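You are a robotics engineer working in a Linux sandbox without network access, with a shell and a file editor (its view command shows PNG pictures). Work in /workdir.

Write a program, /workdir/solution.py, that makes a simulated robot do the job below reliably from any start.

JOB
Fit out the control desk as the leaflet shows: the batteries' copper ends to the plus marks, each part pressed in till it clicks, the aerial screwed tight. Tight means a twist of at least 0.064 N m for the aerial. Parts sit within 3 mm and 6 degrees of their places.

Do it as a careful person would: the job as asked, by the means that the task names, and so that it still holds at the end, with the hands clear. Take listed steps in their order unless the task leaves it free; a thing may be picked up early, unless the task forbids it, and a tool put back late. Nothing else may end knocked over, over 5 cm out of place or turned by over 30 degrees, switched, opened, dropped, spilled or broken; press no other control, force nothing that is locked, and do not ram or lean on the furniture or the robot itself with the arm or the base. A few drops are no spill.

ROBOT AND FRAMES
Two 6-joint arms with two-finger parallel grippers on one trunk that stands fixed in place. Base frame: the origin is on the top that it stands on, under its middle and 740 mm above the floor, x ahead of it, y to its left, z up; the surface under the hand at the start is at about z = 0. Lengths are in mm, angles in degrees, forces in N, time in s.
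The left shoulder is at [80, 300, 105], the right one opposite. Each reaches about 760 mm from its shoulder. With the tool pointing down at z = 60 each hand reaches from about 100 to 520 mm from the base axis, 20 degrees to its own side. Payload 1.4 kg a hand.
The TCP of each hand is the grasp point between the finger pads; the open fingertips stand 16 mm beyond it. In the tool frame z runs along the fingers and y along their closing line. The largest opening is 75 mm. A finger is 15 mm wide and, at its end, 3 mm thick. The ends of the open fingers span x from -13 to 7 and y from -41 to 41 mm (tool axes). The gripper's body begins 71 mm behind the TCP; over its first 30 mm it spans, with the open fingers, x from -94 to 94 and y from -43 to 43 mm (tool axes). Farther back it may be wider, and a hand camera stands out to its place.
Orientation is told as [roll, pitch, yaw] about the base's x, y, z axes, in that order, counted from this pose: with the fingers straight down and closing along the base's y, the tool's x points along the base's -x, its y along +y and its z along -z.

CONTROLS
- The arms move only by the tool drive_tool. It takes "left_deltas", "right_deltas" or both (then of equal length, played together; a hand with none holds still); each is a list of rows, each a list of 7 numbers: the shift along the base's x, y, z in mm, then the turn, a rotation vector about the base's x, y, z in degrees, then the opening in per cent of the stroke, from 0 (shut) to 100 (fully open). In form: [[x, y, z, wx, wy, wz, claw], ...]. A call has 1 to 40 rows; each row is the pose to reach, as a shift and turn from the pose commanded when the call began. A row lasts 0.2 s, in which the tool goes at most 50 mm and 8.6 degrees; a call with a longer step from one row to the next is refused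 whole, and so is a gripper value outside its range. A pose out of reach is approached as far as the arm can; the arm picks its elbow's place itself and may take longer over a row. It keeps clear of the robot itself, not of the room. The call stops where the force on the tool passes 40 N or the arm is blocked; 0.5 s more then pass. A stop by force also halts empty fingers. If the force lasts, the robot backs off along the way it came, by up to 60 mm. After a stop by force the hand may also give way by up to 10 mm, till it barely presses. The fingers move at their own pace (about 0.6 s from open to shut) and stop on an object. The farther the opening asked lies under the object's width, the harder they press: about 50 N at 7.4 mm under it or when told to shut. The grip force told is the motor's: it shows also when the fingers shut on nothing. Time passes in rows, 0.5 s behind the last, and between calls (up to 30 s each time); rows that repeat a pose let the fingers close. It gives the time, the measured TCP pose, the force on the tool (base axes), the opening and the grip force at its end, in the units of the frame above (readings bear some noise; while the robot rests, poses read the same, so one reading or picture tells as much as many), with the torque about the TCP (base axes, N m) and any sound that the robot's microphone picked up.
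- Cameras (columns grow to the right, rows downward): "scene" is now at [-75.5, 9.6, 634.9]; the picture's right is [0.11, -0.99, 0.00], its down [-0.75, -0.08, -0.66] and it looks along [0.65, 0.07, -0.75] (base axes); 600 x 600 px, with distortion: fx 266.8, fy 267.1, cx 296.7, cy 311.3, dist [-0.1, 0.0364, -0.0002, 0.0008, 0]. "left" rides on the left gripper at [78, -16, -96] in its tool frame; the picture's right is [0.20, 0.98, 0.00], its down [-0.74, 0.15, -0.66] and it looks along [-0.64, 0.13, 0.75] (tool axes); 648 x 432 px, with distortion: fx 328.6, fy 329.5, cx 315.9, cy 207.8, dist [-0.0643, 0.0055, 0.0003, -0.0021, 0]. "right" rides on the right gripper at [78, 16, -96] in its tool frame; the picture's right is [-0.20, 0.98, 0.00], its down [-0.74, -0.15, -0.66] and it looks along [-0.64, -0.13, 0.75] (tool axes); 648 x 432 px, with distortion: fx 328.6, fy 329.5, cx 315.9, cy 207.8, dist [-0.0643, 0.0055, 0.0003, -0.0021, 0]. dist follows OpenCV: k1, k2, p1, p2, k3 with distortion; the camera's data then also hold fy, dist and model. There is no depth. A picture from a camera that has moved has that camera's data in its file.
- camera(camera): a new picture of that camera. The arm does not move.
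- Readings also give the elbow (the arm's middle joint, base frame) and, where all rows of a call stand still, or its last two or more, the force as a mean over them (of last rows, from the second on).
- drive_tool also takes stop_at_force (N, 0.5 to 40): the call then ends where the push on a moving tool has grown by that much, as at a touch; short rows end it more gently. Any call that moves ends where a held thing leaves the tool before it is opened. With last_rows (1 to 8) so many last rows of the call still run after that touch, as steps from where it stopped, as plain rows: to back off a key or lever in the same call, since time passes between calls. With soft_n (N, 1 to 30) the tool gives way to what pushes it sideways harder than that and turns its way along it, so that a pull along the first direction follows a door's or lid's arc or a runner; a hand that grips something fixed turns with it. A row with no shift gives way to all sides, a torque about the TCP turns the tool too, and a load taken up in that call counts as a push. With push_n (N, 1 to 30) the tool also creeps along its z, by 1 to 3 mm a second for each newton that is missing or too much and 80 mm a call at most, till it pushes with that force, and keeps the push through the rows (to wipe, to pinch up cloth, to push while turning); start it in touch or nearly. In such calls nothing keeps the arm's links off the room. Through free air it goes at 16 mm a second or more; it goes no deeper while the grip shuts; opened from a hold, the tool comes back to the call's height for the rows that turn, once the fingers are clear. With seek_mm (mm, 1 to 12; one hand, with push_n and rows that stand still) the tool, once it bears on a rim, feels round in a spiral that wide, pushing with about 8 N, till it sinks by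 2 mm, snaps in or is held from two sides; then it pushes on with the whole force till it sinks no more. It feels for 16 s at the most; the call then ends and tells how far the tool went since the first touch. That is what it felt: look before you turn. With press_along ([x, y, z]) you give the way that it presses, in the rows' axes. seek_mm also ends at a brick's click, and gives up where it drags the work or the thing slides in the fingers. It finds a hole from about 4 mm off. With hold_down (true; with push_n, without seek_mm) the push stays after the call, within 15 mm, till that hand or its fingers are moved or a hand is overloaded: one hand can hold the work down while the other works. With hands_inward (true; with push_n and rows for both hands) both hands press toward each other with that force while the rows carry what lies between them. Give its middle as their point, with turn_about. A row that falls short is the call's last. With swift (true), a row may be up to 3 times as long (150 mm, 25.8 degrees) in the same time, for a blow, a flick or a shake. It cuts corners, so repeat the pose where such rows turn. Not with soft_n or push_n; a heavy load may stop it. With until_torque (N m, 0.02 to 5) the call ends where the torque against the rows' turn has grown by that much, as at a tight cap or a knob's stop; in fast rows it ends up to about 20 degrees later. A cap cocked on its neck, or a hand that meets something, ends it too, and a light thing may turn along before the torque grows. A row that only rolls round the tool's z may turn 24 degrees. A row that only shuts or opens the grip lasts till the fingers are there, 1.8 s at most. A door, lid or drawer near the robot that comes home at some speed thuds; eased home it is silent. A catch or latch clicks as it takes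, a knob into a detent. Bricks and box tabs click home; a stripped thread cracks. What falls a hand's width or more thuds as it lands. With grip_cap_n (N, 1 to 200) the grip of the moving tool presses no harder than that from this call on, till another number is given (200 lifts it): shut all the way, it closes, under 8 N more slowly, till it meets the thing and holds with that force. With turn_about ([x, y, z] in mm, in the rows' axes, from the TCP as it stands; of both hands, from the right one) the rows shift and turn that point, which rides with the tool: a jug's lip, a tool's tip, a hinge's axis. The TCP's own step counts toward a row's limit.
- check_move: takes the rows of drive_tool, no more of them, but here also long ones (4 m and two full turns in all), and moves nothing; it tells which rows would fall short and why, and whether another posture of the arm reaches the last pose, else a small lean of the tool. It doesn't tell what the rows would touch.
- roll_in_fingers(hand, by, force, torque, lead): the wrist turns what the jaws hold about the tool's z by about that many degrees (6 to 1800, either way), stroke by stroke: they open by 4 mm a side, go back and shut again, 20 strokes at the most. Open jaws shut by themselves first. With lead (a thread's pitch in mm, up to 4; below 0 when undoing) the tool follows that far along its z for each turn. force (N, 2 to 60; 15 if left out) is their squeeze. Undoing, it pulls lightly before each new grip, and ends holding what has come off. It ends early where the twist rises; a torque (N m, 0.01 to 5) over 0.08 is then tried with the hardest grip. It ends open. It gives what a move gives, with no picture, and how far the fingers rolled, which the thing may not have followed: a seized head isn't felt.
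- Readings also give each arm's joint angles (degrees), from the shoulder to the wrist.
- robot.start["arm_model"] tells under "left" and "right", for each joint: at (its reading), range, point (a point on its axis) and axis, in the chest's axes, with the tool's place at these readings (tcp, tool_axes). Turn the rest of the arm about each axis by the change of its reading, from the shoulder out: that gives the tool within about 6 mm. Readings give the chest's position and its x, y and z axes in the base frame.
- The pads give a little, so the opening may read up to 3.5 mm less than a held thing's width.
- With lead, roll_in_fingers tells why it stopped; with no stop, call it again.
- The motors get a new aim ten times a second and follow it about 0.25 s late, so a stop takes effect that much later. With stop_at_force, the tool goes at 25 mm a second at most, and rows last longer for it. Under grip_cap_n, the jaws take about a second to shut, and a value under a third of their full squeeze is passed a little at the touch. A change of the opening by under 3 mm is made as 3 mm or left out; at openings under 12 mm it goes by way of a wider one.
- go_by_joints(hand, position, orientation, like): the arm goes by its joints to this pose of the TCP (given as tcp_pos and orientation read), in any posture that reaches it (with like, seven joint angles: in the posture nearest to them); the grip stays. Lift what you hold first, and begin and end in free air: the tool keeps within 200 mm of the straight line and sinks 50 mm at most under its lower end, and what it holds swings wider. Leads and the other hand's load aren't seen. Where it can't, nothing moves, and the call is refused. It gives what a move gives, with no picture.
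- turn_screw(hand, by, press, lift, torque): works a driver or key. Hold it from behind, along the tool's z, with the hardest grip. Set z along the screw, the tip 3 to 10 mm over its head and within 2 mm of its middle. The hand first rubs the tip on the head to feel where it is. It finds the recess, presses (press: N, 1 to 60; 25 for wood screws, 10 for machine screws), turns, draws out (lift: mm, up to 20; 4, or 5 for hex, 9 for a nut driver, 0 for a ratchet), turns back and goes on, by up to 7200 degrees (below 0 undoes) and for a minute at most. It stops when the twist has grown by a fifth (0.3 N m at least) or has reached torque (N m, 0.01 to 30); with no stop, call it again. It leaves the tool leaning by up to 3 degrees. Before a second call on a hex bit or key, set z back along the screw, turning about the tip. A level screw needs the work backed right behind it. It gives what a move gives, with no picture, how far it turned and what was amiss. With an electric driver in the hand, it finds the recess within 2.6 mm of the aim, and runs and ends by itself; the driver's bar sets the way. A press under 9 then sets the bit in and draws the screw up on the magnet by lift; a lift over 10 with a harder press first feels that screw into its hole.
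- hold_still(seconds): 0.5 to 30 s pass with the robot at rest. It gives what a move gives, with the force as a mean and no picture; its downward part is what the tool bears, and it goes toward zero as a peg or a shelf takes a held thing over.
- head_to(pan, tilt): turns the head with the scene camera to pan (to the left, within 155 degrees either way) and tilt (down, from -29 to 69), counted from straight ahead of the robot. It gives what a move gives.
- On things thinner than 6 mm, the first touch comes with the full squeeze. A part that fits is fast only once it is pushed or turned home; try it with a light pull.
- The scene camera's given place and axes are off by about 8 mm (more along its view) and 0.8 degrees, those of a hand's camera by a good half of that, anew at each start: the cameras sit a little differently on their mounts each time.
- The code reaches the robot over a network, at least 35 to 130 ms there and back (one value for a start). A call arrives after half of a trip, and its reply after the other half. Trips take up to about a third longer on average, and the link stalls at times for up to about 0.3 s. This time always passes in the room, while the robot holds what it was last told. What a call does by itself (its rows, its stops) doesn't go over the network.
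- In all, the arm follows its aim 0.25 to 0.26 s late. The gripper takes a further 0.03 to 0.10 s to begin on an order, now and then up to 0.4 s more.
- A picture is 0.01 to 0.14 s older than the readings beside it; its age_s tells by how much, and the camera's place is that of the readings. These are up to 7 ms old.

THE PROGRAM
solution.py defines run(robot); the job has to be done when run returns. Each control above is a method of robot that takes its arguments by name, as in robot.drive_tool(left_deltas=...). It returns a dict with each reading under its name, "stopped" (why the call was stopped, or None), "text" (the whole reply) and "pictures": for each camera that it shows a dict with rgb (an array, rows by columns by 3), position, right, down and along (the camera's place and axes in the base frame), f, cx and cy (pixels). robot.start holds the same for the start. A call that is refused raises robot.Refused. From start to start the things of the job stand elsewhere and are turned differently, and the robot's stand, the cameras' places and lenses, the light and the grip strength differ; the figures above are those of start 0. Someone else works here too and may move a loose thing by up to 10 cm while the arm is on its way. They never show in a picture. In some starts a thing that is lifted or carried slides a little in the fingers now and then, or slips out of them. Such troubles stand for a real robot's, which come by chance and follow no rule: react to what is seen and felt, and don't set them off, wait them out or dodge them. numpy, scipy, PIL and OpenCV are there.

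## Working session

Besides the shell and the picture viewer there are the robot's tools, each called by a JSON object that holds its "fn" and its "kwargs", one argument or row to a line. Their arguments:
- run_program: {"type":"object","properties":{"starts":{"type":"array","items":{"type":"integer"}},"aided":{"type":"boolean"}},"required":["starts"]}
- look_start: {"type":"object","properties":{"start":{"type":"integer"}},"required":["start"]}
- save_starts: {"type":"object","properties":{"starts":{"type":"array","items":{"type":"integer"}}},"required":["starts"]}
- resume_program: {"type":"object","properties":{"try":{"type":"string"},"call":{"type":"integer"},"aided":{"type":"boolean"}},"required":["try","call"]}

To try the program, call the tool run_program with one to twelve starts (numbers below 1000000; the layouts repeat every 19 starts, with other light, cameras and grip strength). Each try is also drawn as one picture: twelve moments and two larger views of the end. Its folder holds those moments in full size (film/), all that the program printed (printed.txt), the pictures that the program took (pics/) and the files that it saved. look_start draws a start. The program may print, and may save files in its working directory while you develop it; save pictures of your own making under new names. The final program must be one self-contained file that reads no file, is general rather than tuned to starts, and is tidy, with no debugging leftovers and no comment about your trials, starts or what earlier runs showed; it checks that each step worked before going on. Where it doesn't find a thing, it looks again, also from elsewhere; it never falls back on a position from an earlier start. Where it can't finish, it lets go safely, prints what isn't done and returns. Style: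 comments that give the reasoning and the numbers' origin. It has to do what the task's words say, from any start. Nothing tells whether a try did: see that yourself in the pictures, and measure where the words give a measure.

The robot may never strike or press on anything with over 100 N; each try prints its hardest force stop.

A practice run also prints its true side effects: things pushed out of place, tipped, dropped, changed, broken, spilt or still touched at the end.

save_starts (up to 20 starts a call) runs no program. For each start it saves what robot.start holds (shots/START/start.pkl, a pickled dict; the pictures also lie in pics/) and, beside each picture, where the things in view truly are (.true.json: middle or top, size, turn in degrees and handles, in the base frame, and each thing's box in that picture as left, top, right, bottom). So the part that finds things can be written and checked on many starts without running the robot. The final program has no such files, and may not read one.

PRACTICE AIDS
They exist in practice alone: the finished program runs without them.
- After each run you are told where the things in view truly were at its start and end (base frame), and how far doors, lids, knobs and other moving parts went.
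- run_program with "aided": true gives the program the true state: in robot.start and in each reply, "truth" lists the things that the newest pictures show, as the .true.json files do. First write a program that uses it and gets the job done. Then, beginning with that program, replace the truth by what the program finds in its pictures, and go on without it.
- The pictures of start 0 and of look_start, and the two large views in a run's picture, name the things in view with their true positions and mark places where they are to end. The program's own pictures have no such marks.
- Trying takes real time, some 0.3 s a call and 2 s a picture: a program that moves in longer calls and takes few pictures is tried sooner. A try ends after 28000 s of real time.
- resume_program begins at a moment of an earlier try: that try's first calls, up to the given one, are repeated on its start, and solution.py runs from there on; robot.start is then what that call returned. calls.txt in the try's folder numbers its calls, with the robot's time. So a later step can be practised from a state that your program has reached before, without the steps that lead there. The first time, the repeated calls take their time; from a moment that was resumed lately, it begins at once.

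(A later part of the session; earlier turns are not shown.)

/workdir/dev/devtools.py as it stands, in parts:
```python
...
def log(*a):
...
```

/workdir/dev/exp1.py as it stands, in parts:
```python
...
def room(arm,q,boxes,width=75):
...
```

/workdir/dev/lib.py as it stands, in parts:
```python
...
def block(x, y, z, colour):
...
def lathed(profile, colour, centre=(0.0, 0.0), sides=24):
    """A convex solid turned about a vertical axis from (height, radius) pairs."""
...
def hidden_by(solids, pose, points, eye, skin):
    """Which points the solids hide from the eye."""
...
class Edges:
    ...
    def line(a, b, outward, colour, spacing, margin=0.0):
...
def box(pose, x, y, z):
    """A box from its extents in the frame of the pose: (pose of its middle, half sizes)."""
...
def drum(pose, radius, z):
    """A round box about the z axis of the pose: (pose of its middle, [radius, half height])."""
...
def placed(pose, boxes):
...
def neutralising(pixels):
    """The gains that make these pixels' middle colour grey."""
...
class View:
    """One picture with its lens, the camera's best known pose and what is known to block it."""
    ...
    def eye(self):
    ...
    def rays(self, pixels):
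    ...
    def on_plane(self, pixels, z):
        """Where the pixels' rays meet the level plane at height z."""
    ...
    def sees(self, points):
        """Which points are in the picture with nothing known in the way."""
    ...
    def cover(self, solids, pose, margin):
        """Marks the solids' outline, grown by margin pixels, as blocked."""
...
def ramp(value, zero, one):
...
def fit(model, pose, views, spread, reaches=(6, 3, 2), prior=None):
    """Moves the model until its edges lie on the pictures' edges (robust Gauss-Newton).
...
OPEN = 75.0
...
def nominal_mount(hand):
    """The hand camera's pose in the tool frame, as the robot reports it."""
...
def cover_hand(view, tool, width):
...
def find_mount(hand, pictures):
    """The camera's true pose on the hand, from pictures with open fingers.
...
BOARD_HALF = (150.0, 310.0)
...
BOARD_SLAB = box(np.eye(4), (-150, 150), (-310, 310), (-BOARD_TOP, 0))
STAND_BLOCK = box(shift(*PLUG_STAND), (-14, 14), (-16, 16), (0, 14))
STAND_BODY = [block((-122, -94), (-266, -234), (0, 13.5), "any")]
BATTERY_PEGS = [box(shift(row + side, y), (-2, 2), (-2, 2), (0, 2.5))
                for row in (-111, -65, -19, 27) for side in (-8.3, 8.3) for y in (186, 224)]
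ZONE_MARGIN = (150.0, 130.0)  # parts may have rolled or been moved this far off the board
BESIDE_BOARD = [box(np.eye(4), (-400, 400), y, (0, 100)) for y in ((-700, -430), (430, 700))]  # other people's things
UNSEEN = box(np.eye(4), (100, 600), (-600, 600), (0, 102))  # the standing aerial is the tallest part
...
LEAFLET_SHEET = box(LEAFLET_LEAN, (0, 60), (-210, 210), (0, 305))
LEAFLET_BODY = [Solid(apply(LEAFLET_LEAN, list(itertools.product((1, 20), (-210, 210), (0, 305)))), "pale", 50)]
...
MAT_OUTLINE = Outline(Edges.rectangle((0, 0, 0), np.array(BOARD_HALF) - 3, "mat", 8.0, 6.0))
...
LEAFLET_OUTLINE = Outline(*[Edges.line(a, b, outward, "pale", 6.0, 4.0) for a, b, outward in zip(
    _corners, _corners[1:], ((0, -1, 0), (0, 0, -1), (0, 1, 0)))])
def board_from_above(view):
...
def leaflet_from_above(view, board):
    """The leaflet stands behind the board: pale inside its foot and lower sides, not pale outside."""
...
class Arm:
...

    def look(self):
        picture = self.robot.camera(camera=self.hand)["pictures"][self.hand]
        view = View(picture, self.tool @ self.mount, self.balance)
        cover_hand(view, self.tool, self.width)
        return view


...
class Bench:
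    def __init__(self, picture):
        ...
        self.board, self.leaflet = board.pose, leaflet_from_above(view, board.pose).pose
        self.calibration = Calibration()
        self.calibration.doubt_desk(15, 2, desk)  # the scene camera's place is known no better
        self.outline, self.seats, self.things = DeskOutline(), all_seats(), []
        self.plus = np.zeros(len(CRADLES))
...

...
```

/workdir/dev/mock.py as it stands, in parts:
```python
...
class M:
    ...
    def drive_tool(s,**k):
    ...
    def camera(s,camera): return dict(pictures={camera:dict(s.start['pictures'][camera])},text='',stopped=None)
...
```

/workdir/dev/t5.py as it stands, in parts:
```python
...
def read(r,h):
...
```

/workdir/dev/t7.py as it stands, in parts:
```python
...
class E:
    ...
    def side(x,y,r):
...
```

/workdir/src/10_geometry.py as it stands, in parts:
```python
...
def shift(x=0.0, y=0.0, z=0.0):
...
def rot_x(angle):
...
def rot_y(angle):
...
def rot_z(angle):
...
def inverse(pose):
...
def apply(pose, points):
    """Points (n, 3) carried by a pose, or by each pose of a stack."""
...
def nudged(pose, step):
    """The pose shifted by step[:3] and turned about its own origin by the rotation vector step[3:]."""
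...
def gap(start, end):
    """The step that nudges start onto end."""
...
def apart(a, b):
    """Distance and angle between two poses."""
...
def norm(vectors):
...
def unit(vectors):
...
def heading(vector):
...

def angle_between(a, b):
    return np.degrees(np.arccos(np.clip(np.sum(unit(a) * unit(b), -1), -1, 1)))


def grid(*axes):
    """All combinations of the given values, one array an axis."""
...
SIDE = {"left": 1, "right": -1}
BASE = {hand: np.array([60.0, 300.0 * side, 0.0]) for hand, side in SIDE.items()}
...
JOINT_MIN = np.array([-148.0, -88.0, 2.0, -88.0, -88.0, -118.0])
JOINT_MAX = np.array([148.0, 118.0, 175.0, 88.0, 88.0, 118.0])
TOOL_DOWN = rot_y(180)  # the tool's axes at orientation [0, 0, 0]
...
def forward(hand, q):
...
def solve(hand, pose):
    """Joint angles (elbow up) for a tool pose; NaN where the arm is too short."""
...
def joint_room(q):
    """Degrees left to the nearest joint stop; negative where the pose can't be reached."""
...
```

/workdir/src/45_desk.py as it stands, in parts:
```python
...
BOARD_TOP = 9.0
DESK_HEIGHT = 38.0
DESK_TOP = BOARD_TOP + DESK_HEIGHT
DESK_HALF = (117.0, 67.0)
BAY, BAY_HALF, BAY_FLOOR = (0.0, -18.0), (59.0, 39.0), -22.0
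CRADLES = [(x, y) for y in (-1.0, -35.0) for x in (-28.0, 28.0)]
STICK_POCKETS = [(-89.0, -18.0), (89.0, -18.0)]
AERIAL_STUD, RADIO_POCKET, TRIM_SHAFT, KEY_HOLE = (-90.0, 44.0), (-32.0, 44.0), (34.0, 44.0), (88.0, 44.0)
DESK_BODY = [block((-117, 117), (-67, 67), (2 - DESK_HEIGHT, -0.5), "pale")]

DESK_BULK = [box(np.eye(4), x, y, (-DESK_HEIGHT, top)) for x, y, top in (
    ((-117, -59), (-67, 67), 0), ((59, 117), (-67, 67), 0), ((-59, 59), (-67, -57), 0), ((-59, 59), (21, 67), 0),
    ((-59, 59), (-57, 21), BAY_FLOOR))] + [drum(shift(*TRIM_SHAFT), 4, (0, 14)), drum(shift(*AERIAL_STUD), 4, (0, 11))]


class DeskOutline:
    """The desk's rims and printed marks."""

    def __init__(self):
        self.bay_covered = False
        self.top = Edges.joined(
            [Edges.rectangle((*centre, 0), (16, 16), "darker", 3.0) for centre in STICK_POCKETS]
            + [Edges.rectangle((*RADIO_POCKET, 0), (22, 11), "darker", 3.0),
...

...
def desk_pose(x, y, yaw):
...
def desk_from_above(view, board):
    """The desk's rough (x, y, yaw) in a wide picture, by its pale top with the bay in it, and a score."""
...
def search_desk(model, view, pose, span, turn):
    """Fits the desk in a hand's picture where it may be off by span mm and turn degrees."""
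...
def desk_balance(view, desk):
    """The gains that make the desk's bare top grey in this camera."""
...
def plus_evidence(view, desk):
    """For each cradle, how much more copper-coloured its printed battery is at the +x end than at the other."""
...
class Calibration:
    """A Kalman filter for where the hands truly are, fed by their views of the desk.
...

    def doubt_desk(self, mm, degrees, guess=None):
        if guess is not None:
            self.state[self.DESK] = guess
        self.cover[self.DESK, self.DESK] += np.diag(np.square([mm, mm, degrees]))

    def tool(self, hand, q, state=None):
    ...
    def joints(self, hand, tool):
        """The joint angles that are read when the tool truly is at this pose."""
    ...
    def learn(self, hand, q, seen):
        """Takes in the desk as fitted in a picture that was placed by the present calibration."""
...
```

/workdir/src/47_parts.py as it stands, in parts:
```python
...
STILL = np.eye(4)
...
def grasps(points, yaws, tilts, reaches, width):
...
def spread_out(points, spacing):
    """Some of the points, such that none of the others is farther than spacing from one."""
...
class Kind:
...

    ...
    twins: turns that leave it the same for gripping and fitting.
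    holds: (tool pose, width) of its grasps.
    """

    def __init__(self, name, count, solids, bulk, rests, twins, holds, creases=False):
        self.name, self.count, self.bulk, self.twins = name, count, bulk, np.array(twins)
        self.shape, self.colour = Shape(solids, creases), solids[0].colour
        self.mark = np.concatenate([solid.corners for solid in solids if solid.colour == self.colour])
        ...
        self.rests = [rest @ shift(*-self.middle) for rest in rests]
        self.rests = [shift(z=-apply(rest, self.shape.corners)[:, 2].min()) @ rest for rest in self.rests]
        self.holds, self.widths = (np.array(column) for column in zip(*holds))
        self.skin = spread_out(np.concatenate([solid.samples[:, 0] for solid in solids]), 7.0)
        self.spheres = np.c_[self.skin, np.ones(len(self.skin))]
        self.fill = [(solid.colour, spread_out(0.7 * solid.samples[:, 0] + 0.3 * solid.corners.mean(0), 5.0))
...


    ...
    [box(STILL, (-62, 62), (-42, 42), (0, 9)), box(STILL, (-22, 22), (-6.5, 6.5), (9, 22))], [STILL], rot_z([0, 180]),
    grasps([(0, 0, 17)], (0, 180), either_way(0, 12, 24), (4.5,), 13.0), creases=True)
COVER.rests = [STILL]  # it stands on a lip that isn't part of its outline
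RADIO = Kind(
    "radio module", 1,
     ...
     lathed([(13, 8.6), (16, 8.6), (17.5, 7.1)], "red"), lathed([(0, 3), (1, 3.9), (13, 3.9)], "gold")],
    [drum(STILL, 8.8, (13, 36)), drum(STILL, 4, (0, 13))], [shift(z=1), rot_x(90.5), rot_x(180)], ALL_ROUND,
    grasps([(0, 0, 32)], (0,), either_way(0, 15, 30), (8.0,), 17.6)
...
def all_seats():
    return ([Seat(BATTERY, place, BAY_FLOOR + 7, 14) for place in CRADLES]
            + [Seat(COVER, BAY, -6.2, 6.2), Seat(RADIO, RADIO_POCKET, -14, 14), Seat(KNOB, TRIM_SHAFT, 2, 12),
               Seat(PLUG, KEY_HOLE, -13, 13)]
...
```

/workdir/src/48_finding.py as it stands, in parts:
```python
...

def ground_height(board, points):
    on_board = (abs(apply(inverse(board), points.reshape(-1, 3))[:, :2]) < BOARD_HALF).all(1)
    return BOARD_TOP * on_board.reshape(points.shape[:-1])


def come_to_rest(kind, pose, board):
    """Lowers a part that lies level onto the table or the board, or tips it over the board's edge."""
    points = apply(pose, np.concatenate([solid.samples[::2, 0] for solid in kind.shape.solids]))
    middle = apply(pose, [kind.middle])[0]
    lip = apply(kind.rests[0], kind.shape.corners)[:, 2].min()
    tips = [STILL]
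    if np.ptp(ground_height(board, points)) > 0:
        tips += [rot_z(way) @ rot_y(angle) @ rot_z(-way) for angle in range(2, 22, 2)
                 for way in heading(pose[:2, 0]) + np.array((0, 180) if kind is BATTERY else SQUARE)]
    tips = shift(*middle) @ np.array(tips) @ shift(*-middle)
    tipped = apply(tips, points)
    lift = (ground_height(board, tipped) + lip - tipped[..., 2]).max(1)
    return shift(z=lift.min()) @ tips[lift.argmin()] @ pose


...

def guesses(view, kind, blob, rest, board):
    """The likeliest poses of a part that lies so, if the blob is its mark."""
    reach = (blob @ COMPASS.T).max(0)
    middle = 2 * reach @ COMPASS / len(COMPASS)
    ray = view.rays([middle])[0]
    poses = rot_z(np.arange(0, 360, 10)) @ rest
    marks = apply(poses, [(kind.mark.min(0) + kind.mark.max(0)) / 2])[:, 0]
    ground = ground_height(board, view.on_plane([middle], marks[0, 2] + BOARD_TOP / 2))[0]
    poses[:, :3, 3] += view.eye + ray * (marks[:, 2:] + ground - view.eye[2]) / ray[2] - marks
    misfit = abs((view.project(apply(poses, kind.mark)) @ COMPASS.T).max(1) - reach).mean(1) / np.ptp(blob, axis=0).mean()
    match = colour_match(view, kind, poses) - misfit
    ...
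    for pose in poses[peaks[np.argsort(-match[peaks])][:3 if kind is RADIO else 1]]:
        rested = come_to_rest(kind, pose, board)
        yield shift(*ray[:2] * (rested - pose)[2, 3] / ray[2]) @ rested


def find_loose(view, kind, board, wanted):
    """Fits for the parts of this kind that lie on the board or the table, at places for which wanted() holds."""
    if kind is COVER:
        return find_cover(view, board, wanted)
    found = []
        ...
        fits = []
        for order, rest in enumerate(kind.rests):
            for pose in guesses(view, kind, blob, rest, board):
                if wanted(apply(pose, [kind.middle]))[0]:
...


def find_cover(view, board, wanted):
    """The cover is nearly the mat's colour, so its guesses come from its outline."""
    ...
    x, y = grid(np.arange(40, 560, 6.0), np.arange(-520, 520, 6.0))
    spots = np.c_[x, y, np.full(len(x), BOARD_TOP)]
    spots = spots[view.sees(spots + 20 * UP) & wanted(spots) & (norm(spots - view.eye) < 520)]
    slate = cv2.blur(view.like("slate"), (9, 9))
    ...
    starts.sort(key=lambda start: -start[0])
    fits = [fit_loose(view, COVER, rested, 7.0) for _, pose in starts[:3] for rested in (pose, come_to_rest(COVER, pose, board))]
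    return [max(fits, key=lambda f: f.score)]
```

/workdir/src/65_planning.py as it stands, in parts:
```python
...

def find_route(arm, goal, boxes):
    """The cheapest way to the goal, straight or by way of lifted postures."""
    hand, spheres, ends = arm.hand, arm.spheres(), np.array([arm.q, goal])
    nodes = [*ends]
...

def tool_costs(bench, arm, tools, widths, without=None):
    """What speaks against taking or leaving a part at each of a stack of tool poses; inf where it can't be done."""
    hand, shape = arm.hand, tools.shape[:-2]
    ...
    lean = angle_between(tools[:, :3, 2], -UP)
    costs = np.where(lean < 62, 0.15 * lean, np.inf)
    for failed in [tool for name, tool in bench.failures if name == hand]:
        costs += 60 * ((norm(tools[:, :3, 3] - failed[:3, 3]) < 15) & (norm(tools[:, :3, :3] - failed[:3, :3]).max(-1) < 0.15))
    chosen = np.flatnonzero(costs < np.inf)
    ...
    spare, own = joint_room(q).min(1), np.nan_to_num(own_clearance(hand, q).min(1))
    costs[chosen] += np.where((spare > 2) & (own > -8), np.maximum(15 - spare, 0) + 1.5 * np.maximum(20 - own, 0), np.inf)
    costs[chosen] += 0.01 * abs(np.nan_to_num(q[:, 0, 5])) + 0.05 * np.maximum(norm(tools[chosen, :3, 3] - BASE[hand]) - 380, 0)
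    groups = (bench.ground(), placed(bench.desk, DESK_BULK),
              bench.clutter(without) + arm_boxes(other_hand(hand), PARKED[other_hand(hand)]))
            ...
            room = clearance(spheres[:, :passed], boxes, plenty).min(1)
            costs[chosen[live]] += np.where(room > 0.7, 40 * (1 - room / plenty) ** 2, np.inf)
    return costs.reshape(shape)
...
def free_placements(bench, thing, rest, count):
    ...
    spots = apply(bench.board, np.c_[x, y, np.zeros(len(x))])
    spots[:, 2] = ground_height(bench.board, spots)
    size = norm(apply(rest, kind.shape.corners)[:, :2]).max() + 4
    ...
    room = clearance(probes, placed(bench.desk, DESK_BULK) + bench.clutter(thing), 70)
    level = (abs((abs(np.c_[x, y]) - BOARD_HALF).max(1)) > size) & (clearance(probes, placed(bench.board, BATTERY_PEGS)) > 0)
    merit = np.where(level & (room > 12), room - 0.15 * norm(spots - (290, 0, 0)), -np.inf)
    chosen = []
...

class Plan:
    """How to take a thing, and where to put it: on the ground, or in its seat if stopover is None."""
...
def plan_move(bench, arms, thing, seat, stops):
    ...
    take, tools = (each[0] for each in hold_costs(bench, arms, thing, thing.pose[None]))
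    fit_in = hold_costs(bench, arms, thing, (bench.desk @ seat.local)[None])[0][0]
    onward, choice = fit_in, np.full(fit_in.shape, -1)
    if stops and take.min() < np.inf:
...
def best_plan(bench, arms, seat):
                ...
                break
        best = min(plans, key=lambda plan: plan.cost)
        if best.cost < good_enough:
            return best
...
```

```bash
cd /workdir && cp -r src dev/src_v1 && python3 - <<'E'
import re
def sub(path, old, new, count=1):
    s=open(path).read()
    assert old in s, (path, old[:60])
    open(path,'w').write(s.replace(old,new) if count==0 else s.replace(old,new,count))
f='src/48_finding.py'
sub(f,'''def ground_height(board, points):
    on_board = (abs(apply(inverse(board), points.reshape(-1, 3))[:, :2]) < BOARD_HALF).all(1)
    return BOARD_TOP * on_board.reshape(points.shape[:-1])


def come_to_rest(kind, pose, board):
    """Lowers a part that lies level onto the table or the board, or tips it over the board's edge."""
    points = apply(pose, np.concatenate([solid.samples[::2, 0] for solid in kind.shape.solids]))
    middle = apply(pose, [kind.middle])[0]
    lip = apply(kind.rests[0], kind.shape.corners)[:, 2].min()
    tips = [STILL]
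    if np.ptp(ground_height(board, points)) > 0:
        tips += [rot_z(way) @ rot_y(angle) @ rot_z(-way) for angle in range(2, 22, 2)
                 for way in heading(pose[:2, 0]) + np.array((0, 180) if kind is BATTERY else SQUARE)]
    tips = shift(*middle) @ np.array(tips) @ shift(*-middle)
    tipped = apply(tips, points)
    lift = (ground_height(board, tipped) + lip - tipped[..., 2]).max(1)
    return shift(z=lift.min()) @ tips[lift.argmin()] @ pose
''','''class Ground:
    """What parts lie on: the table, and terraces on it given as (pose of the top, half sizes)."""

    def __init__(self, *terraces):
        self.terraces = terraces
        self.levels = [0.0] + [pose[2, 3] for pose, _ in terraces]

    def height(self, points):
        flat = points.reshape(-1, 3)
        height = np.zeros(len(flat))
        for pose, half in self.terraces:
            height[(abs(apply(inverse(pose), flat)[:, :2]) < half).all(1)] = pose[2, 3]
        return height.reshape(points.shape[:-1])

    def lift(self, kind, poses):
        """How far a part at each of the poses has to go up (or down) to just touch what is under it."""
        points = apply(poses, kind.rims)
        height = self.height(points)
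        under = height < apply(poses, [kind.middle])[..., 2] + 5  # anything higher is a wall beside it
        return (np.where(under, height, 0.0) + kind.lip - points[..., 2]).max(-1)


def come_to_rest(kind, pose, ground):
    """Lowers a part that lies level onto the ground, or tips it over an edge."""
    middle = apply(pose, [kind.middle])[0]
    tips = [STILL]
    if np.ptp(ground.height(apply(pose, kind.rims))) > 0:
        tips += [rot_z(way) @ rot_y(angle) @ rot_z(-way) for angle in range(2, 22, 2)
                 for way in heading(pose[:2, 0]) + np.array((0, 180) if kind is BATTERY else SQUARE)]
    poses = shift(*middle) @ np.array(tips) @ shift(*-middle) @ pose
    lift = ground.lift(kind, poses)
    return shift(z=lift.min()) @ poses[lift.argmin()]
''')
sub(f,'''def guesses(view, kind, blob, rest, board):
    """The likeliest poses of a part that lies so, if the blob is its mark."""
    reach = (blob @ COMPASS.T).max(0)
    middle = 2 * reach @ COMPASS / len(COMPASS)
    ray = view.rays([middle])[0]
    poses = rot_z(np.arange(0, 360, 10)) @ rest
    marks = apply(poses, [(kind.mark.min(0) + kind.mark.max(0)) / 2])[:, 0]
    ground = ground_height(board, view.on_plane([middle], marks[0, 2] + BOARD_TOP / 2))[0]
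    poses[:, :3, 3] += view.eye + ray * (marks[:, 2:] + ground - view.eye[2]) / ray[2] - marks
    misfit''','''def guesses(view, kind, blob, rest, ground, level):
    """The likeliest poses of a part that lies so on this level of the ground, if the blob is its mark."""
    reach = (blob @ COMPASS.T).max(0)
    middle = 2 * reach @ COMPASS / len(COMPASS)
    ray = view.rays([middle])[0]
    poses = rot_z(np.arange(0, 360, 10)) @ rest
    marks = apply(poses, [(kind.mark.min(0) + kind.mark.max(0)) / 2])[:, 0]
    spot = view.on_plane([middle], marks[0, 2] + level)
    if level not in ground.height(spot + np.c_[10 * COMPASS, np.zeros(len(COMPASS))]):
        return
    poses[:, :3, 3] += spot - marks
    misfit''')
sub(f,'rested = come_to_rest(kind, pose, board)\n        yield','rested = come_to_rest(kind, pose, ground)\n        yield')
sub(f,'''def find_loose(view, kind, board, wanted):
    """Fits for the parts of this kind that lie on the board or the table, at places for which wanted() holds."""
    if kind is COVER:
        return find_cover(view, board, wanted)''','''def find_loose(view, kind, ground, wanted):
    """Fits for the parts of this kind that lie on the ground, at places for which wanted() holds."""
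    if kind is COVER:
        return find_cover(view, ground, wanted)''')
sub(f,'''        for order, rest in enumerate(kind.rests):
            for pose in guesses(view, kind, blob, rest, board):''','''        for (order, rest), level in itertools.product(enumerate(kind.rests), ground.levels):
            for pose in guesses(view, kind, blob, rest, ground, level):''')
sub(f,'def find_cover(view, board, wanted):','def find_cover(view, ground, wanted):')
sub(f,'''    spots = np.c_[x, y, np.full(len(x), BOARD_TOP)]
''','''    spots = np.c_[x, y, np.zeros(len(x))]
    spots[:, 2] = np.where(ground.height(spots) > BOARD_TOP, DESK_TOP, BOARD_TOP)  # it spans the bay
''')
sub(f,'come_to_rest(COVER, pose, board)','come_to_rest(COVER, pose, ground)')

f='src/47_parts.py'
sub(f,'''    holds: (tool pose, width) of its grasps.
    """

    def __init__(self, name, count, solids, bulk, rests, twins, holds, creases=False):
        self.name, self.count, self.bulk, self.twins = name, count, bulk, np.array(twins)''','''    holds: (tool pose, width) of its grasps.
    lip: the height of a foot that isn't part of its outline.
    """

    def __init__(self, name, solids, bulk, rests, twins, holds, creases=False, lip=0.0):
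        self.name, self.bulk, self.twins, self.lip = name, bulk, np.array(twins), lip''')
sub(f,'shift(z=-apply(rest, self.shape.corners)[:, 2].min()) @ rest','shift(z=lip - apply(rest, self.shape.corners)[:, 2].min()) @ rest')
sub(f,'''        self.skin = spread_out(np.concatenate([solid.samples[:, 0] for solid in solids]), 7.0)
''','''        self.rims = np.concatenate([solid.samples[::2, 0] for solid in solids])
        self.skin = spread_out(np.concatenate([solid.samples[:, 0] for solid in solids]), 7.0)
''')
sub(f,'''(4.5,), 13.0), creases=True)
COVER.rests = [STILL]  # it stands on a lip that isn't part of its outline
''','''(4.5,), 13.0), creases=True, lip=6.2)
''')
s=open(f).read();s=re.sub(r'("[a-z ]+"), \d,\n',r'\1,\n',s);s=s.replace('[shift(z=1), rot_x(90.5)','[STILL, rot_x(90.5)').replace('Seat(BATTERY, place, BAY_FLOOR + 7, 14)','Seat(BATTERY, place, -13, 10)').replace('Seat(KNOB, TRIM_SHAFT, 2, 12)','Seat(KNOB, TRIM_SHAFT, 2.5, 11.5)');open(f,'w').write(s)

f='src/45_desk.py'
sub(f,'''DESK_BODY = [block((-117, 117), (-67, 67), (2 - DESK_HEIGHT, -0.5), "pale")]

DESK_BULK = [box(np.eye(4), x, y, (-DESK_HEIGHT, top)) for x, y, top in (
    ((-117, -59), (-67, 67), 0), ((59, 117), (-67, 67), 0), ((-59, 59), (-67, -57), 0), ((-59, 59), (21, 67), 0),
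    ((-59, 59), (-57, 21), BAY_FLOOR))] + [drum(shift(*TRIM_SHAFT), 4, (0, 14)), drum(shift(*AERIAL_STUD), 4, (0, 11))]
''','''DESK_BLOCKS = [((-117, -59), (-67, 67), 0), ((59, 117), (-67, 67), 0), ((-59, 59), (-67, -57), 0), ((-59, 59), (21, 67), 0),
               ((-59, 59), (-57, 21), BAY_FLOOR)]  # four round the bay and one under it: x, y, top
DESK_BODY = [block(x, y, (2 - DESK_HEIGHT, top - 0.5), "pale") for x, y, top in DESK_BLOCKS]
DESK_BULK = ([box(np.eye(4), x, y, (-DESK_HEIGHT, top)) for x, y, top in DESK_BLOCKS]
             + [drum(shift(*TRIM_SHAFT), 4, (0, 14)), drum(shift(*AERIAL_STUD), 4, (0, 11))])
''')
E
cat > src/55_arm.py <<'E'


# ---------------------------------------------------------------------------
# Moving one arm. Poses handed to an Arm are true ones; it turns them into readings.
# ---------------------------------------------------------------------------

ROW_MM, ROW_DEGREES = 42.0, 8.0  # a little under what one row may do
JOINT_STIFFNESS = np.array([80.0, 140.0, 70.0, 10.0, 10.0, 10.0])  # N m / rad, from pressing on a firm top


def poses_between(start, end, mm, degrees):
    """Evenly spaced poses on the straight way to end, the last being end."""
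    step = gap(start, end)
    count = int(max(1, np.ceil(norm(step[:3]) / mm), np.ceil(norm(step[3:]) / degrees)))
    return [nudged(start, step * (k + 1) / count) for k in range(count)]


def joints_between(hand, start, end):
    """Joint angles on the straight way through joint space, one row apart."""
    probe = forward(hand, np.linspace(start, end, 9))
    turns = np.degrees(Rotation.from_matrix(probe[1:, :3, :3] @ np.swapaxes(probe[:-1, :3, :3], 1, 2)).magnitude())
    rows = 8 * max(norm(np.diff(probe[:, :3, 3], axis=0)).max() / ROW_MM, turns.max() / ROW_DEGREES)
    return np.linspace(start, end, int(np.ceil(max(rows, abs(end - start).max() / 12, 1))) + 1)[1:]


class Setback(Exception):
    """A step didn't work out; the job goes on from whatever is seen next."""


class Stopped(Setback):
    """A call ended before its last row."""


class OutOfReach(Setback):
    pass


class Arm:
    def __init__(self, robot, hand, calibration):
        self.robot, self.hand, self.calibration = robot, hand, calibration
        self.mount, self.balance = nominal_mount(hand), np.ones(3)
        self.opening = OPEN  # as asked for
        self.load = None  # the Thing in the fingers
        self.in_hand = STILL  # its pose in the tool's frame
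        self.sounds = []
        self.note(robot.start)
        self.aim = self.read  # the commanded pose, which the rows count from

    def listen(self, reply):
        self.sounds += [line for line in reply.get("text", "").splitlines() if line.startswith("heard")]
        return reply

    def heard(self, *words):
        return any(word in sound for sound in self.sounds for word in words)

    def note(self, reply):
        self.read = shift(*reply[self.hand + "_tcp_pos"])
        turn = Rotation.from_euler("xyz", reply[self.hand + "_orientation"], degrees=True)
        self.read[:3, :3] = turn.as_matrix() @ TOOL_DOWN[:3, :3]
        self.q = solve(self.hand, self.read)
        self.width = reply[self.hand + "_gripper_width"]
        self.force = np.array(reply[self.hand + "_wrist_force"])

    @property
    def tool(self):
        return self.calibration.tool(self.hand, self.q)

    def reading_for(self, tool):
        reading = forward(self.hand, self.calibration.joints(self.hand, tool))
        if not np.isfinite(reading).all():
            raise OutOfReach("a pose is out of reach")
        return reading

    def spheres(self, opening=0.0):
        """The hand and what it holds, in the tool's frame."""
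        own = hand_spheres(self.hand, max(self.width, opening))
        return own if self.load is None else np.r_[own, carried(self.in_hand, self.load.kind.spheres)]

    def rows(self, aims):
        return [[*map(float, gap(self.aim, aim)), 100 * self.opening / OPEN] for aim in aims]

    def play(self, aims, opening=None, **options):
        """Drives through the aims, one a row. The fingers go to a new opening half way."""
        kept = len(aims) // 2
        while len(aims):
            rows = self.rows(aims[:40])
            if opening is not None and kept < len(rows):
                self.opening = float(np.clip(opening, 0, OPEN))
                rows[max(kept, 0):] = self.rows(aims[max(kept, 0):40])
            # A rotation vector wraps round at half a turn, so a call ends before that.
            count = next((k for k, row in enumerate(rows) if norm(row[3:6]) > 170), len(rows))
            reply = self.listen(self.robot.drive_tool(**{self.hand + "_deltas": rows[:count]}, **options))
            self.note(reply)
            self.aim, aims, kept = aims[count - 1], aims[count:], kept - count
            if reply["stopped"]:
                self.aim = self.read
                raise Stopped(reply["stopped"])
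            if "out of reach" in reply["text"]:
                self.aim = self.read
                raise OutOfReach("the arm fell short of a pose")

    def along(self, route):
        """The aims along a route of read joint angles."""
        route = [solve(self.hand, self.aim), *route]
        return forward(self.hand, np.concatenate([joints_between(self.hand, a, b) for a, b in zip(route, route[1:])]))

    def follow(self, route, opening=None):
        """Drives through free air."""
        self.play(self.along(route), opening)
        mm, degrees = apart(self.aim, self.read)
        if mm > 6 or degrees > 2.5:  # more than friction explains: an earlier stop has moved the commanded pose
            self.aim = self.read

    def can_pass(self, route, tools):
        """Whether the robot itself would follow the route and then go through these poses."""
        aims = self.along(route)
        aims = [*aims[::-1][::len(aims) // 30 + 1][::-1], *self.reading_for(tools)]
        return "short" not in self.listen(self.robot.check_move(**{self.hand + "_deltas": self.rows(aims)}))["text"]

    def straight(self, tool, mm=12.0):
        self.play(poses_between(self.aim, self.reading_for(tool), mm, 5.0))

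    def ease(self, tool, steps):
        """Goes to the pose in a few short calls. Friction leaves the hand a millimetre or two
        off its command, so each call also makes up for most of the last one's miss."""
        start, way = self.read, gap(self.read, self.reading_for(tool))
        for done in range(steps):
            miss = gap(self.read, nudged(start, way * done / steps))
            self.play(poses_between(self.aim, nudged(self.aim, way / steps + 0.7 * miss), 6.0, 3.0))
        log("    ease miss", gap(self.tool, tool))  #DEV

    def pushing(self, aim, force):
        """The command that makes the soft joints push the held part straight down while the hand stays at aim."""
        q = solve(self.hand, aim)
        tools = forward(self.hand, q + np.r_[np.zeros((1, 6)), 0.1 * np.eye(6)])
        heights = apply(tools @ self.in_hand, [self.load.kind.middle])[:, 0, 2]
        levers = np.degrees(heights[0] - heights[1:]) / 0.1 / 1000  # m
        return forward(self.hand, np.clip(q + np.degrees(force * levers / JOINT_STIFFNESS), JOINT_MIN + 1, JOINT_MAX - 1))

    def grip(self, opening, **options):
        self.play([self.aim], opening, **options)

    def look(self):
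        picture = self.listen(self.robot.camera(camera=self.hand))["pictures"][self.hand]
        view = View(picture, self.tool @ self.mount, self.balance)
        cover_hand(view, self.tool, self.width)
        return view


class Push:
    """A downward push on the held part, from where the arm has been lined up."""

    def __init__(self, arm):
        self.arm, self.rest, self.force = arm, arm.aim, 0.0

    def to(self, force):
        arm = self.arm
        self.rest = shift(z=arm.read[2, 3] - self.rest[2, 3]) @ self.rest  # it follows the part as that sinks
        aims = [arm.aim]
        for step in np.linspace(self.force, force, max(4, int(abs(force - self.force) / 5) + 2))[1:]:
            aims += poses_between(aims[-1], arm.pushing(self.rest, step), 25.0, ROW_DEGREES)
        self.force = force
        arm.play(aims[1:] + aims[-1:])

    def release(self):
        """The links bend under a hard push, so the height at rest is only read under a light one."""
        if self.force > 8:
            self.to(2.0)
        self.to(0.0)
E
cat > src/60_bench.py <<'E'


# ---------------------------------------------------------------------------
# What is known of the bench, kept up to date from every picture
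# ---------------------------------------------------------------------------

FOUND = 0.42  # least score of a fit that is believed
SURE = 0.6  # from here on it needs no second look


class Thing:
    """A loose part. Its pose rests on the ground as that is known; in its last picture,
    which the arm's sag had placed a little wrongly, it seemed higher by rise."""

    def __init__(self, kind):
        self.kind, self.pose, self.rise = kind, STILL, 0.0
        self.score, self.view, self.range = 0.0, None, np.inf

    @property
    def place(self):
        return apply(self.pose, [self.kind.middle])[0]

    def update(self, found, ground):
        self.rise = -np.clip(ground.lift(self.kind, found.pose), -6, 6)
        self.pose, self.score, self.view = shift(z=-self.rise) @ found.pose, max(self.score, found.score), found.view
        self.range = norm(self.place - found.view.eye)


class Bench:
    def __init__(self, picture):
        view = View(picture, None, neutralising(picture["rgb"]))
        board, board_score = board_from_above(view)
        desk, desk_score = desk_from_above(view, board.pose)
        log("scene", desk, board_score, desk_score)  #DEV
        if min(board_score, desk_score) < 0.4:
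            raise Setback("the board and the desk aren't in view")
        self.board, self.leaflet = level(board.pose, BOARD_TOP), level(leaflet_from_above(view, board.pose).pose, 0.0)
        self.calibration = Calibration()
        self.calibration.doubt_desk(15, 2, desk)  # the scene camera's place is known no better
        self.outline, self.seats, self.things = DeskOutline(), all_seats(), []
        self.plus = np.zeros(len(CRADLES))
        self.surveyed = False
        self.spilled = False  # a part has been lost, so the desk's top has to be searched as well
        self.failures = []  # (hand, tool pose, extra cost) of grasps and fits that went wrong

    @property
    def desk(self):
        return self.calibration.desk

    def move_all(self, change):
        """The calibration has shifted the frame in which everything was placed."""
        self.board, self.leaflet = level(change @ self.board, BOARD_TOP), level(change @ self.leaflet, 0.0)
        for thing in self.things:
            thing.pose = change @ thing.pose

    def fitted(self):
        return [(seat.kind, self.desk @ seat.local) for seat in self.seats if seat.filled]

    def parts(self, without=None):
        """(kind, pose) of the loose and the fitted parts."""
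        return [(thing.kind, thing.pose) for thing in self.things if thing is not without] + self.fitted()

    def ground(self):
        bay = self.desk @ shift(*BAY, COVER_TOP if self.outline.bay_covered else BAY_FLOOR)
        return Ground((self.board, BOARD_HALF), *[(self.desk, DESK_HALF), (bay, BAY_HALF)] * self.spilled)

    def floor(self):
        return [TABLE, *placed(self.board, [BOARD_SLAB, *BATTERY_PEGS])]

    def clutter(self, without=None):
        """All that stands on the ground, but for the desk."""
        boxes = [CAMERA_POLE, *BASE_PLATES, *placed(self.board, [STAND_BLOCK, *BESIDE_BOARD]), *placed(self.leaflet, [LEAFLET_SHEET])]
        boxes += [each for kind, pose in self.parts(without) for each in placed(pose, kind.bulk)]
        return boxes if self.surveyed else [*boxes, UNSEEN]

    def obstacles(self, without=None):
        return [TABLE, *placed(self.board, [BOARD_SLAB]), *placed(self.desk, DESK_BULK), *self.clutter(without)]

    def blockers(self):
        return [(DESK_BODY, self.desk), (STAND_BODY, self.board), (LEAFLET_BODY, self.leaflet)]

    def in_zone(self, points):
        """Which points lie where loose parts can be: on or round the board, and not in a fitted part."""
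        inside = (abs(apply(inverse(self.board), points)[:, :2]) < np.add(BOARD_HALF, ZONE_MARGIN)).all(1)
        for kind, pose in self.fitted():
            inside &= norm(points - apply(pose, [kind.middle])) > 11
        return inside

    def loose(self, kind):
        return [thing for thing in self.things if thing.kind is kind]

    def wanting(self, kind, score=0.0):
        """How many parts of this kind are neither fitted nor known this well."""
        return (sum(seat.kind is kind and not seat.filled for seat in self.seats)
                - sum(thing.score >= score for thing in self.loose(kind)))

    def doubt(self, thing):
        thing.score = min(thing.score, FOUND)

    def fill(self, seat, thing):
        seat.filled = True
        self.things.remove(thing)
        self.outline.bay_covered |= seat.kind is COVER

    def read_marks(self, view, desk):
        self.plus += plus_evidence(view, desk)
        for seat, evidence in zip(self.seats, self.plus):
            seat.local = shift(*seat.local[:3, 3]) @ rot_z(0 if evidence > 0 else 180)

    def absorb(self, view):
        """Follows the known things in a hand's picture, and looks for the missing ones."""
        self.follow_fixtures(view)
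        for thing in list(self.things):
            self.follow_thing(view, thing)
        for kind in KINDS:
            if self.wanting(kind, SURE) > 0:
                for found in find_loose(view, kind, self.ground(), lambda points: self.in_zone(points) & view.sees(points)):
                    if found.score > FOUND:
                        self.add(kind, found)

    def follow_fixtures(self, view):
        slight = [3, 3, 1, 0.1, 0.1, 0.5]
        view.blockers = self.blockers()
        board = fit(MAT_OUTLINE, self.board, [view], slight, (10, 6, 3, 2))
        view.blockers = view.blockers[:1]
        leaflet = fit(LEAFLET_OUTLINE, self.leaflet, [view], slight, (10, 6, 3, 2))
        if board.share > 0.5 and board.count > 20:
            self.board = level(board.pose, BOARD_TOP)
        if leaflet.share > 0.5 and leaflet.count > 20:
            self.leaflet = level(leaflet.pose, 0.0)
        view.blockers = self.blockers()

    def follow_thing(self, view, thing):
        kind, skin = thing.kind, apply(thing.pose, thing.kind.skin)
        distance, shown = norm(thing.place - view.eye), view.sees(skin)
        if distance > 330 or shown.mean() < 0.4:
            return
        found = fit_loose(view, kind, thing.pose, 7.0)
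        if found.score > FOUND:
            if distance < max(220, thing.range):
                found.score = min(found.score, thing.score)  # following a fit doesn't settle which way round it is
                thing.update(found, self.ground())
            return
        for other, pose in self.parts(thing):
            shown &= ~hidden_by(other.shape.solids, pose, skin, view.eye, 3.0)
        if shown.mean() > 0.6 and distance < 260:
            log("    doubt", kind.name, thing.place, found.score, colour_match(view, kind, thing.pose))  #DEV
            self.doubt(thing)
            if colour_match(view, kind, thing.pose) < 0.2:
                self.things.remove(thing)

    def add(self, kind, found):
        place = apply(found.pose, [kind.middle])[0]
        # Two parts can't be in one place; a lying joystick looks a little like a battery.
        rivals = [thing for thing in self.things if norm(thing.place - place) < (22 if thing.kind is kind else 16)]
        if any(thing.score >= found.score for thing in rivals) or not self.in_zone(place[None])[0]:
            return
        log("    found", kind.name, place, "up", found.pose[2, :3], round(found.score, 2), [t.kind.name for t in rivals])  #DEV
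        new = next((thing for thing in rivals if thing.kind is kind), Thing(kind))
        new.update(found, self.ground())
        self.things = [thing for thing in self.things if thing not in rivals] + [new]
        if self.wanting(kind) < 0:  # there are no spare parts, so the weakest is a false or a stale one
            self.things.remove(min(self.loose(kind), key=lambda thing: thing.score))
E
python3 - <<'E'
def sub(path, old, new, count=1):
    s=open(path).read()
    assert old in s, (path, old[:60])
    open(path,'w').write(s.replace(old,new) if count==0 else s.replace(old,new,count))
sub('/workdir/src/10_geometry.py','def angle_between(','''def level(pose, z):
    """The pose set level at this height."""
    return shift(*pose[:2, 3], z) @ rot_z(heading(pose[:2, 0]))


def angle_between(''')
f='/workdir/src/48_finding.py'
sub(f,'rest, ground, level):\n    """The likeliest poses of a part that lies so on this level of the ground','rest, ground, height):\n    """The likeliest poses of a part that lies so on ground of this height')
sub(f,'marks[0, 2] + level)\n    if level not in','marks[0, 2] + height)\n    if height not in')
sub(f,'for (order, rest), level in','for (order, rest), height in');sub(f,'rest, ground, level):','rest, ground, height):')
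sub('/workdir/src/45_desk.py','CRADLES = ','COVER_TOP = 2.8\nCRADLES = ')
f='/workdir/src/65_planning.py'
sub(f,'''def find_route(arm, goal, boxes):''','''def find_route(arm, goal, boxes, opening=0.0):''')
sub(f,'arm.hand, arm.spheres(), np.array','arm.hand, arm.spheres(opening), np.array')
sub(f,'''def tool_costs(bench, arm, tools, widths, without=None):
    """What speaks against taking or leaving a part at each of a stack of tool poses; inf where it can't be done."""''','''def tool_costs(bench, arm, tools, widths, without=None, leeway=0.0):
    """What speaks against taking or leaving a part at each of a stack of tool poses; inf where it can't be done.

    Once a move is under way, a leeway (mm and degrees) keeps small changes from undoing its plan.
    """''')
sub(f,'''    costs = np.where(lean < 62, 0.15 * lean, np.inf)
    for failed in [tool for name, tool in bench.failures if name == hand]:
        costs += 60 * ((norm(tools[:, :3, 3] - failed[:3, 3]) < 15) & (norm(tools[:, :3, :3] - failed[:3, :3]).max(-1) < 0.15))''',
'''    costs = np.where(lean < 62 + 2 * leeway, 0.15 * lean, np.inf)
    for _, failed, extra in [failure for failure in bench.failures if failure[0] == hand]:
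        costs[(norm(tools[:, :3, 3] - failed[:3, 3]) < 12) & (norm(tools[:, :3, :3] - failed[:3, :3]).max(-1) < 0.1)] += extra''')
sub(f,'(spare > 2) & (own > -8)','(spare > 3 - leeway) & (own > -8 - leeway)')
sub(f,'groups = (bench.ground(),','groups = (bench.floor(),')
sub(f,'np.where(room > 0.7, 40','np.where(room > 0.7 - leeway, 40')
sub(f,'spots[:, 2] = ground_height(bench.board, spots)','spots[:, 2] = Ground((bench.board, BOARD_HALF)).height(spots)')
sub(f,'''    level = (abs((abs(np.c_[x, y])''','''    even = (abs((abs(np.c_[x, y])''')
sub(f,'np.where(level & (room > 12)','np.where(even & (room > 12)')
sub(f,'''class Plan:''','''def turning_room(bench, arm, tool, axis, thing):
    """The angles about the vertical through axis, in falling order, that the hand can turn through from this pose."""
    angles = np.arange(240, -241, -6.0)
    q = arm.calibration.joints(arm.hand, shift(*axis) @ rot_z(angles) @ shift(*-axis) @ tool)
    clear = joint_room(q) > 6
    idle = other_hand(arm.hand)
    boxes = bench.obstacles(thing) + arm_boxes(idle, PARKED[idle])
    if clear.any():
        clear[clear] = room_at(arm, q[clear], hand_spheres(arm.hand, 14 + 2 * SLACK), boxes) > 6
    runs = np.cumsum(~clear)
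    return angles[clear & (runs == runs[len(angles) // 2]) | (angles == 0)]


class Plan:''')
sub(f,'''    fit_in = hold_costs(bench, arms, thing, (bench.desk @ seat.local)[None])[0][0]
''','''    fit_in, seated = (each[0] for each in hold_costs(bench, arms, thing, (bench.desk @ seat.local)[None]))
    if thing.kind is AERIAL:  # it takes several turns, so long strokes count
        for index in zip(*np.nonzero(fit_in < np.inf)):
            stroke = np.ptp(turning_room(bench, arms[index[0]], seated[index], (bench.desk @ seat.local)[:3, 3], thing))
            fit_in[index] += 4000 / stroke if stroke > 30 else np.inf
''')
sub(f,'''        best = min(plans, key=lambda plan: plan.cost)
        if best.cost < good_enough:''','''        best = min(plans, key=lambda plan: plan.cost, default=None)
        if best is not None and best.cost < good_enough:''')
E
cat > src/70_surveying.py <<'E'


# ---------------------------------------------------------------------------
# Getting about and looking round
# ---------------------------------------------------------------------------


class Surveyor:
    """Moves the arms through free air, calibrates them on the desk and finds the loose parts."""

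    def __init__(self, robot):
        self.robot = robot
        self.bench = self.first_look()
        self.arms = [Arm(robot, hand, self.bench.calibration) for hand in SIDE]
        half = np.add(BOARD_HALF, ZONE_MARGIN)
        self.spots = np.stack(grid(np.arange(-half[0], 200, 30), np.arange(-half[1], half[1], 30), [5.0]), 1)  # on the board
        self.interest = np.where((abs(self.spots[:, :2]) < np.add(BOARD_HALF, 20)).all(1), 1.0, 0.4)

    def first_look(self):
        picture = self.robot.start["pictures"]["scene"]
        for pan, tilt in ((0, 50), (-20, 45), (20, 45)):
            try:
                return Bench(picture)
            except Setback:
                self.robot.head_to(pan=pan, tilt=tilt)
                picture = self.robot.camera(camera="scene")["pictures"]["scene"]
        return Bench(picture)

    def other(self, arm):
        return self.arms[arm is self.arms[0]]

    def route(self, arm, q, opening=0.0):
        idle = self.other(arm)
        return find_route(arm, q, self.bench.obstacles(arm.load) + arm_boxes(idle.hand, idle.q), opening)

    def park(self, arm):
        if abs(arm.q - PARKED[arm.hand]).max() > 5:
            arm.follow(self.route(arm, PARKED[arm.hand]))

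    def travel(self, arm, q, opening=None):
        """One arm works at a time; the other waits high up on its own side."""
        self.park(self.other(arm))
        arm.follow(self.route(arm, q, opening or 0.0), opening)

    def clear_postures(self, arm, tools, margin):
        """The joint angles of those tool poses that are in easy reach and have this much room."""
        q = self.bench.calibration.joints(arm.hand, tools)
        q = q[joint_room(q) > 5]
        idle = other_hand(arm.hand)
        boxes = self.bench.obstacles() + arm_boxes(idle, PARKED[idle])
        return q[room_at(arm, q, hand_spheres(arm.hand, OPEN), boxes) > margin] if len(q) else q

    def calibrate(self, arm):
        """Three pictures of the desk from different sides give the arm's joint offsets and the camera's mount."""
        bench, calibration = self.bench, self.bench.calibration
        yaw, tilt = grid(np.arange(-180, 180, 15.0), (0, -15, -25))
        postures = self.clear_postures(arm, shift(*bench.desk[:3, 3]) @ rot_z(yaw) @ rot_y(tilt) @ TOOL_DOWN @ shift(z=-105), 12)
        sights = unit((forward(arm.hand, postures) @ arm.mount)[:, :3, 3] - bench.desk[:3, 3])
        pictures, tried, views, mounted = [self.robot.start["pictures"][arm.hand]], [], [], 0.0
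        while len(views) < 3:
            if len(tried) >= min(8, len(postures)):
                raise Setback(f"the {arm.hand} hand's camera doesn't find the desk")
            effort = abs(postures - arm.q).sum(1) / 3000
            tried.append(np.argmin(effort + (sights @ sights[tried].T).max(1) if tried else effort))
            self.travel(arm, postures[tried[-1]])
            pictures.append(arm.look().picture)
            if not views:
                arm.mount, mounted = find_mount(arm.hand, pictures)
            view = arm.view(pictures[-1])
            # The scene camera's picture is too coarse to be sure which way round the desk stands.
            starts = [(bench.desk, 15, 2.5)] if views else [(bench.desk @ rot_z(flip), 39, 7.5) for flip in (0, 180)]
            seen = max((search_desk(bench.outline, view, *start) for start in starts), key=lambda found: found.count)
            log("  desk", gap(bench.desk, seen.pose), seen.share, seen.count, "mount", mounted)  #DEV
            if seen.share > 0.7 and seen.count > 100 and mounted > 0.6:
                if apart(bench.desk, seen.pose)[1] > 90:
                    calibration.move_desk(bench.desk @ rot_z(180))
                before = bench.desk
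                calibration.learn(arm.hand, arm.q, seen)
                bench.move_all(bench.desk @ inverse(before))
                views.append((view, inverse(seen.pose) @ view.pose))
        arm.balance = desk_balance(views[0][0], views[0][0].pose @ inverse(views[0][1]))
        for view, from_desk in views:
            view = arm.view(view.picture, bench.desk @ from_desk @ inverse(arm.mount))
            bench.read_marks(view, bench.desk)
            bench.absorb(view)

    def plan_lookouts(self, arm, spots):
        """Postures from which the hand's camera looks down on the bench, and which spots each one shows well."""
        x, y, yaw, pitch = grid(np.arange(60, 480, 70.0), SIDE[arm.hand] * np.arange(-60, 510, 70.0),
                                np.arange(-180, 180, 45.0), (0.0, 22.0))
        tools = shift(x, y, 160) @ rot_z(yaw) @ rot_y(pitch) @ TOOL_DOWN
        postures = self.clear_postures(arm, tools, 20)
        view = View(self.robot.start["pictures"][arm.hand], arm.mount)
        cover_hand(view, STILL, OPEN)
        view.blocked = cv2.dilate(view.blocked, np.ones((31, 31), np.uint8))  # room for the rest of a part
        view.blocked[:25] = view.blocked[-25:] = view.blocked[:, :25] = view.blocked[:, -25:] = 1
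        view.blockers, shown = self.bench.blockers() + ARM_FEET, []
        for view.pose in self.bench.calibration.tool(arm.hand, postures) @ arm.mount:
            shown.append(view.sees(spots) * ramp(norm(spots - view.eye), 430, 320))
        return postures, np.array(shown)

    def miss(self, place, reach):
        """A part has gone from this place: the ground round it has to be seen anew, and first."""
        self.interest = np.maximum(self.interest, 0.2) + 10 * (norm(apply(self.bench.board, self.spots)[:, :2] - place[:2]) < reach)

    def survey(self, kinds, limit):
        """Looks round, with at most limit pictures, until all parts of these kinds are found.
        A doubtful one gets two more looks from close by."""
        bench, lookouts, looks = self.bench, None, {}
        spots = apply(bench.board, self.spots)
        spots[:, 2] = bench.ground().height(spots) + 5
        for _ in range(limit):
            weights = self.interest * any(bench.wanting(kind) for kind in kinds)
            doubtful = [thing for thing in bench.things if thing.score < SURE and thing.kind in kinds and looks.get(thing, 0) < 2]
            for thing in doubtful:
                weights[norm(spots - thing.place) < 40] += 10 * self.interest.max()
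            if not weights.any():
                break
            lookouts = lookouts or [self.plan_lookouts(arm, spots) for arm in self.arms]
            choices = []
            for arm, (postures, shown) in zip(self.arms, lookouts):
                effort = 200 + abs(postures - arm.q).max(1) + 150 * (abs(self.other(arm).q - PARKED[other_hand(arm.hand)]).max() > 5)
                worth = shown @ weights / effort
                choices.append((worth.max(), worth.argmax(), arm, postures, shown))
            _, best, arm, postures, shown = max(choices, key=lambda choice: choice[0])
            self.interest *= 1 - 0.85 * shown[best]
            for thing in doubtful:
                looks[thing] = looks.get(thing, 0) + shown[best][norm(spots - thing.place).argmin()]
            # The next look should come from somewhere else.
            shown *= np.minimum(abs(postures - postures[best]).max(1) / 80, 1)[:, None]
            self.travel(arm, postures[best], OPEN)
            bench.absorb(arm.look())

    def find_desk_again(self):
        """Looks from above, with both arms out of the way."""
        for arm in self.arms:
            self.park(arm)
        picture = self.robot.camera(camera="scene")["pictures"]["scene"]
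        desk, score = desk_from_above(View(picture, None, neutralising(picture["rgb"])), self.bench.board)
        log("scene again", desk, score)  #DEV
        poses = [desk_pose(*desk) @ rot_z(flip) for flip in (0, 180)]
        pose = min(poses, key=lambda pose: apart(pose, self.bench.desk)[1])
        mm, degrees = apart(pose, self.bench.desk)
        if score > 0.3 and (mm > 20 or degrees > 5):  # less may be the scene camera's own error
            self.bench.calibration.move_desk(pose)
E
python3 - <<'E'
def sub(path, old, new, count=1):
    s=open(path).read()
    assert old in s, (path, old[:60])
    open(path,'w').write(s.replace(old,new) if count==0 else s.replace(old,new,count))
sub('/workdir/src/55_arm.py','''    def look(self):
        picture = self.listen(self.robot.camera(camera=self.hand))["pictures"][self.hand]
        view = View(picture, self.tool @ self.mount, self.balance)
        cover_hand(view, self.tool, self.width)
        return view
''','''    def view(self, picture, tool=None):
        tool = self.tool if tool is None else tool
        view = View(picture, tool @ self.mount, self.balance)
        cover_hand(view, tool, self.width)
        return view

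    def look(self):
        return self.view(self.listen(self.robot.camera(camera=self.hand))["pictures"][self.hand])
''')
sub('/workdir/src/45_desk.py','''    def doubt_desk(self, mm, degrees, guess=None):
        if guess is not None:
            self.state[self.DESK] = guess
        self.cover[self.DESK, self.DESK] += np.diag(np.square([mm, mm, degrees]))
''','''    def move_desk(self, pose):
        self.state[self.DESK] = *pose[:2, 3], heading(pose[:2, 0])
''')
sub('/workdir/src/45_desk.py','''    def __init__(self):
        self.state = np.zeros(21)
        self.cover = np.diag(np.square([1, 1, 1, 2.5, 2.5, 2.5, 4, 4, 2] * 2 + [1, 1, 1]))
''','''    def __init__(self, desk):
        self.state = np.r_[np.zeros(18), desk]
        # The desk's first pose comes from the scene camera, whose place is only known roughly.
        self.cover = np.diag(np.square([1, 1, 1, 2.5, 2.5, 2.5, 4, 4, 2] * 2 + [15, 15, 2]))
''')
sub('/workdir/src/60_bench.py','''        self.calibration = Calibration()
        self.calibration.doubt_desk(15, 2, desk)  # the scene camera's place is known no better
''','''        self.calibration = Calibration(desk)
''')
open('/workdir/src/50_space.py','a').write('''ARM_FEET = [([lathed([(0, 40), (130, 40)], "dark", sides=8)], shift(*foot)) for foot in BASE.values()]
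''')
E
```

```text
(no output)
```

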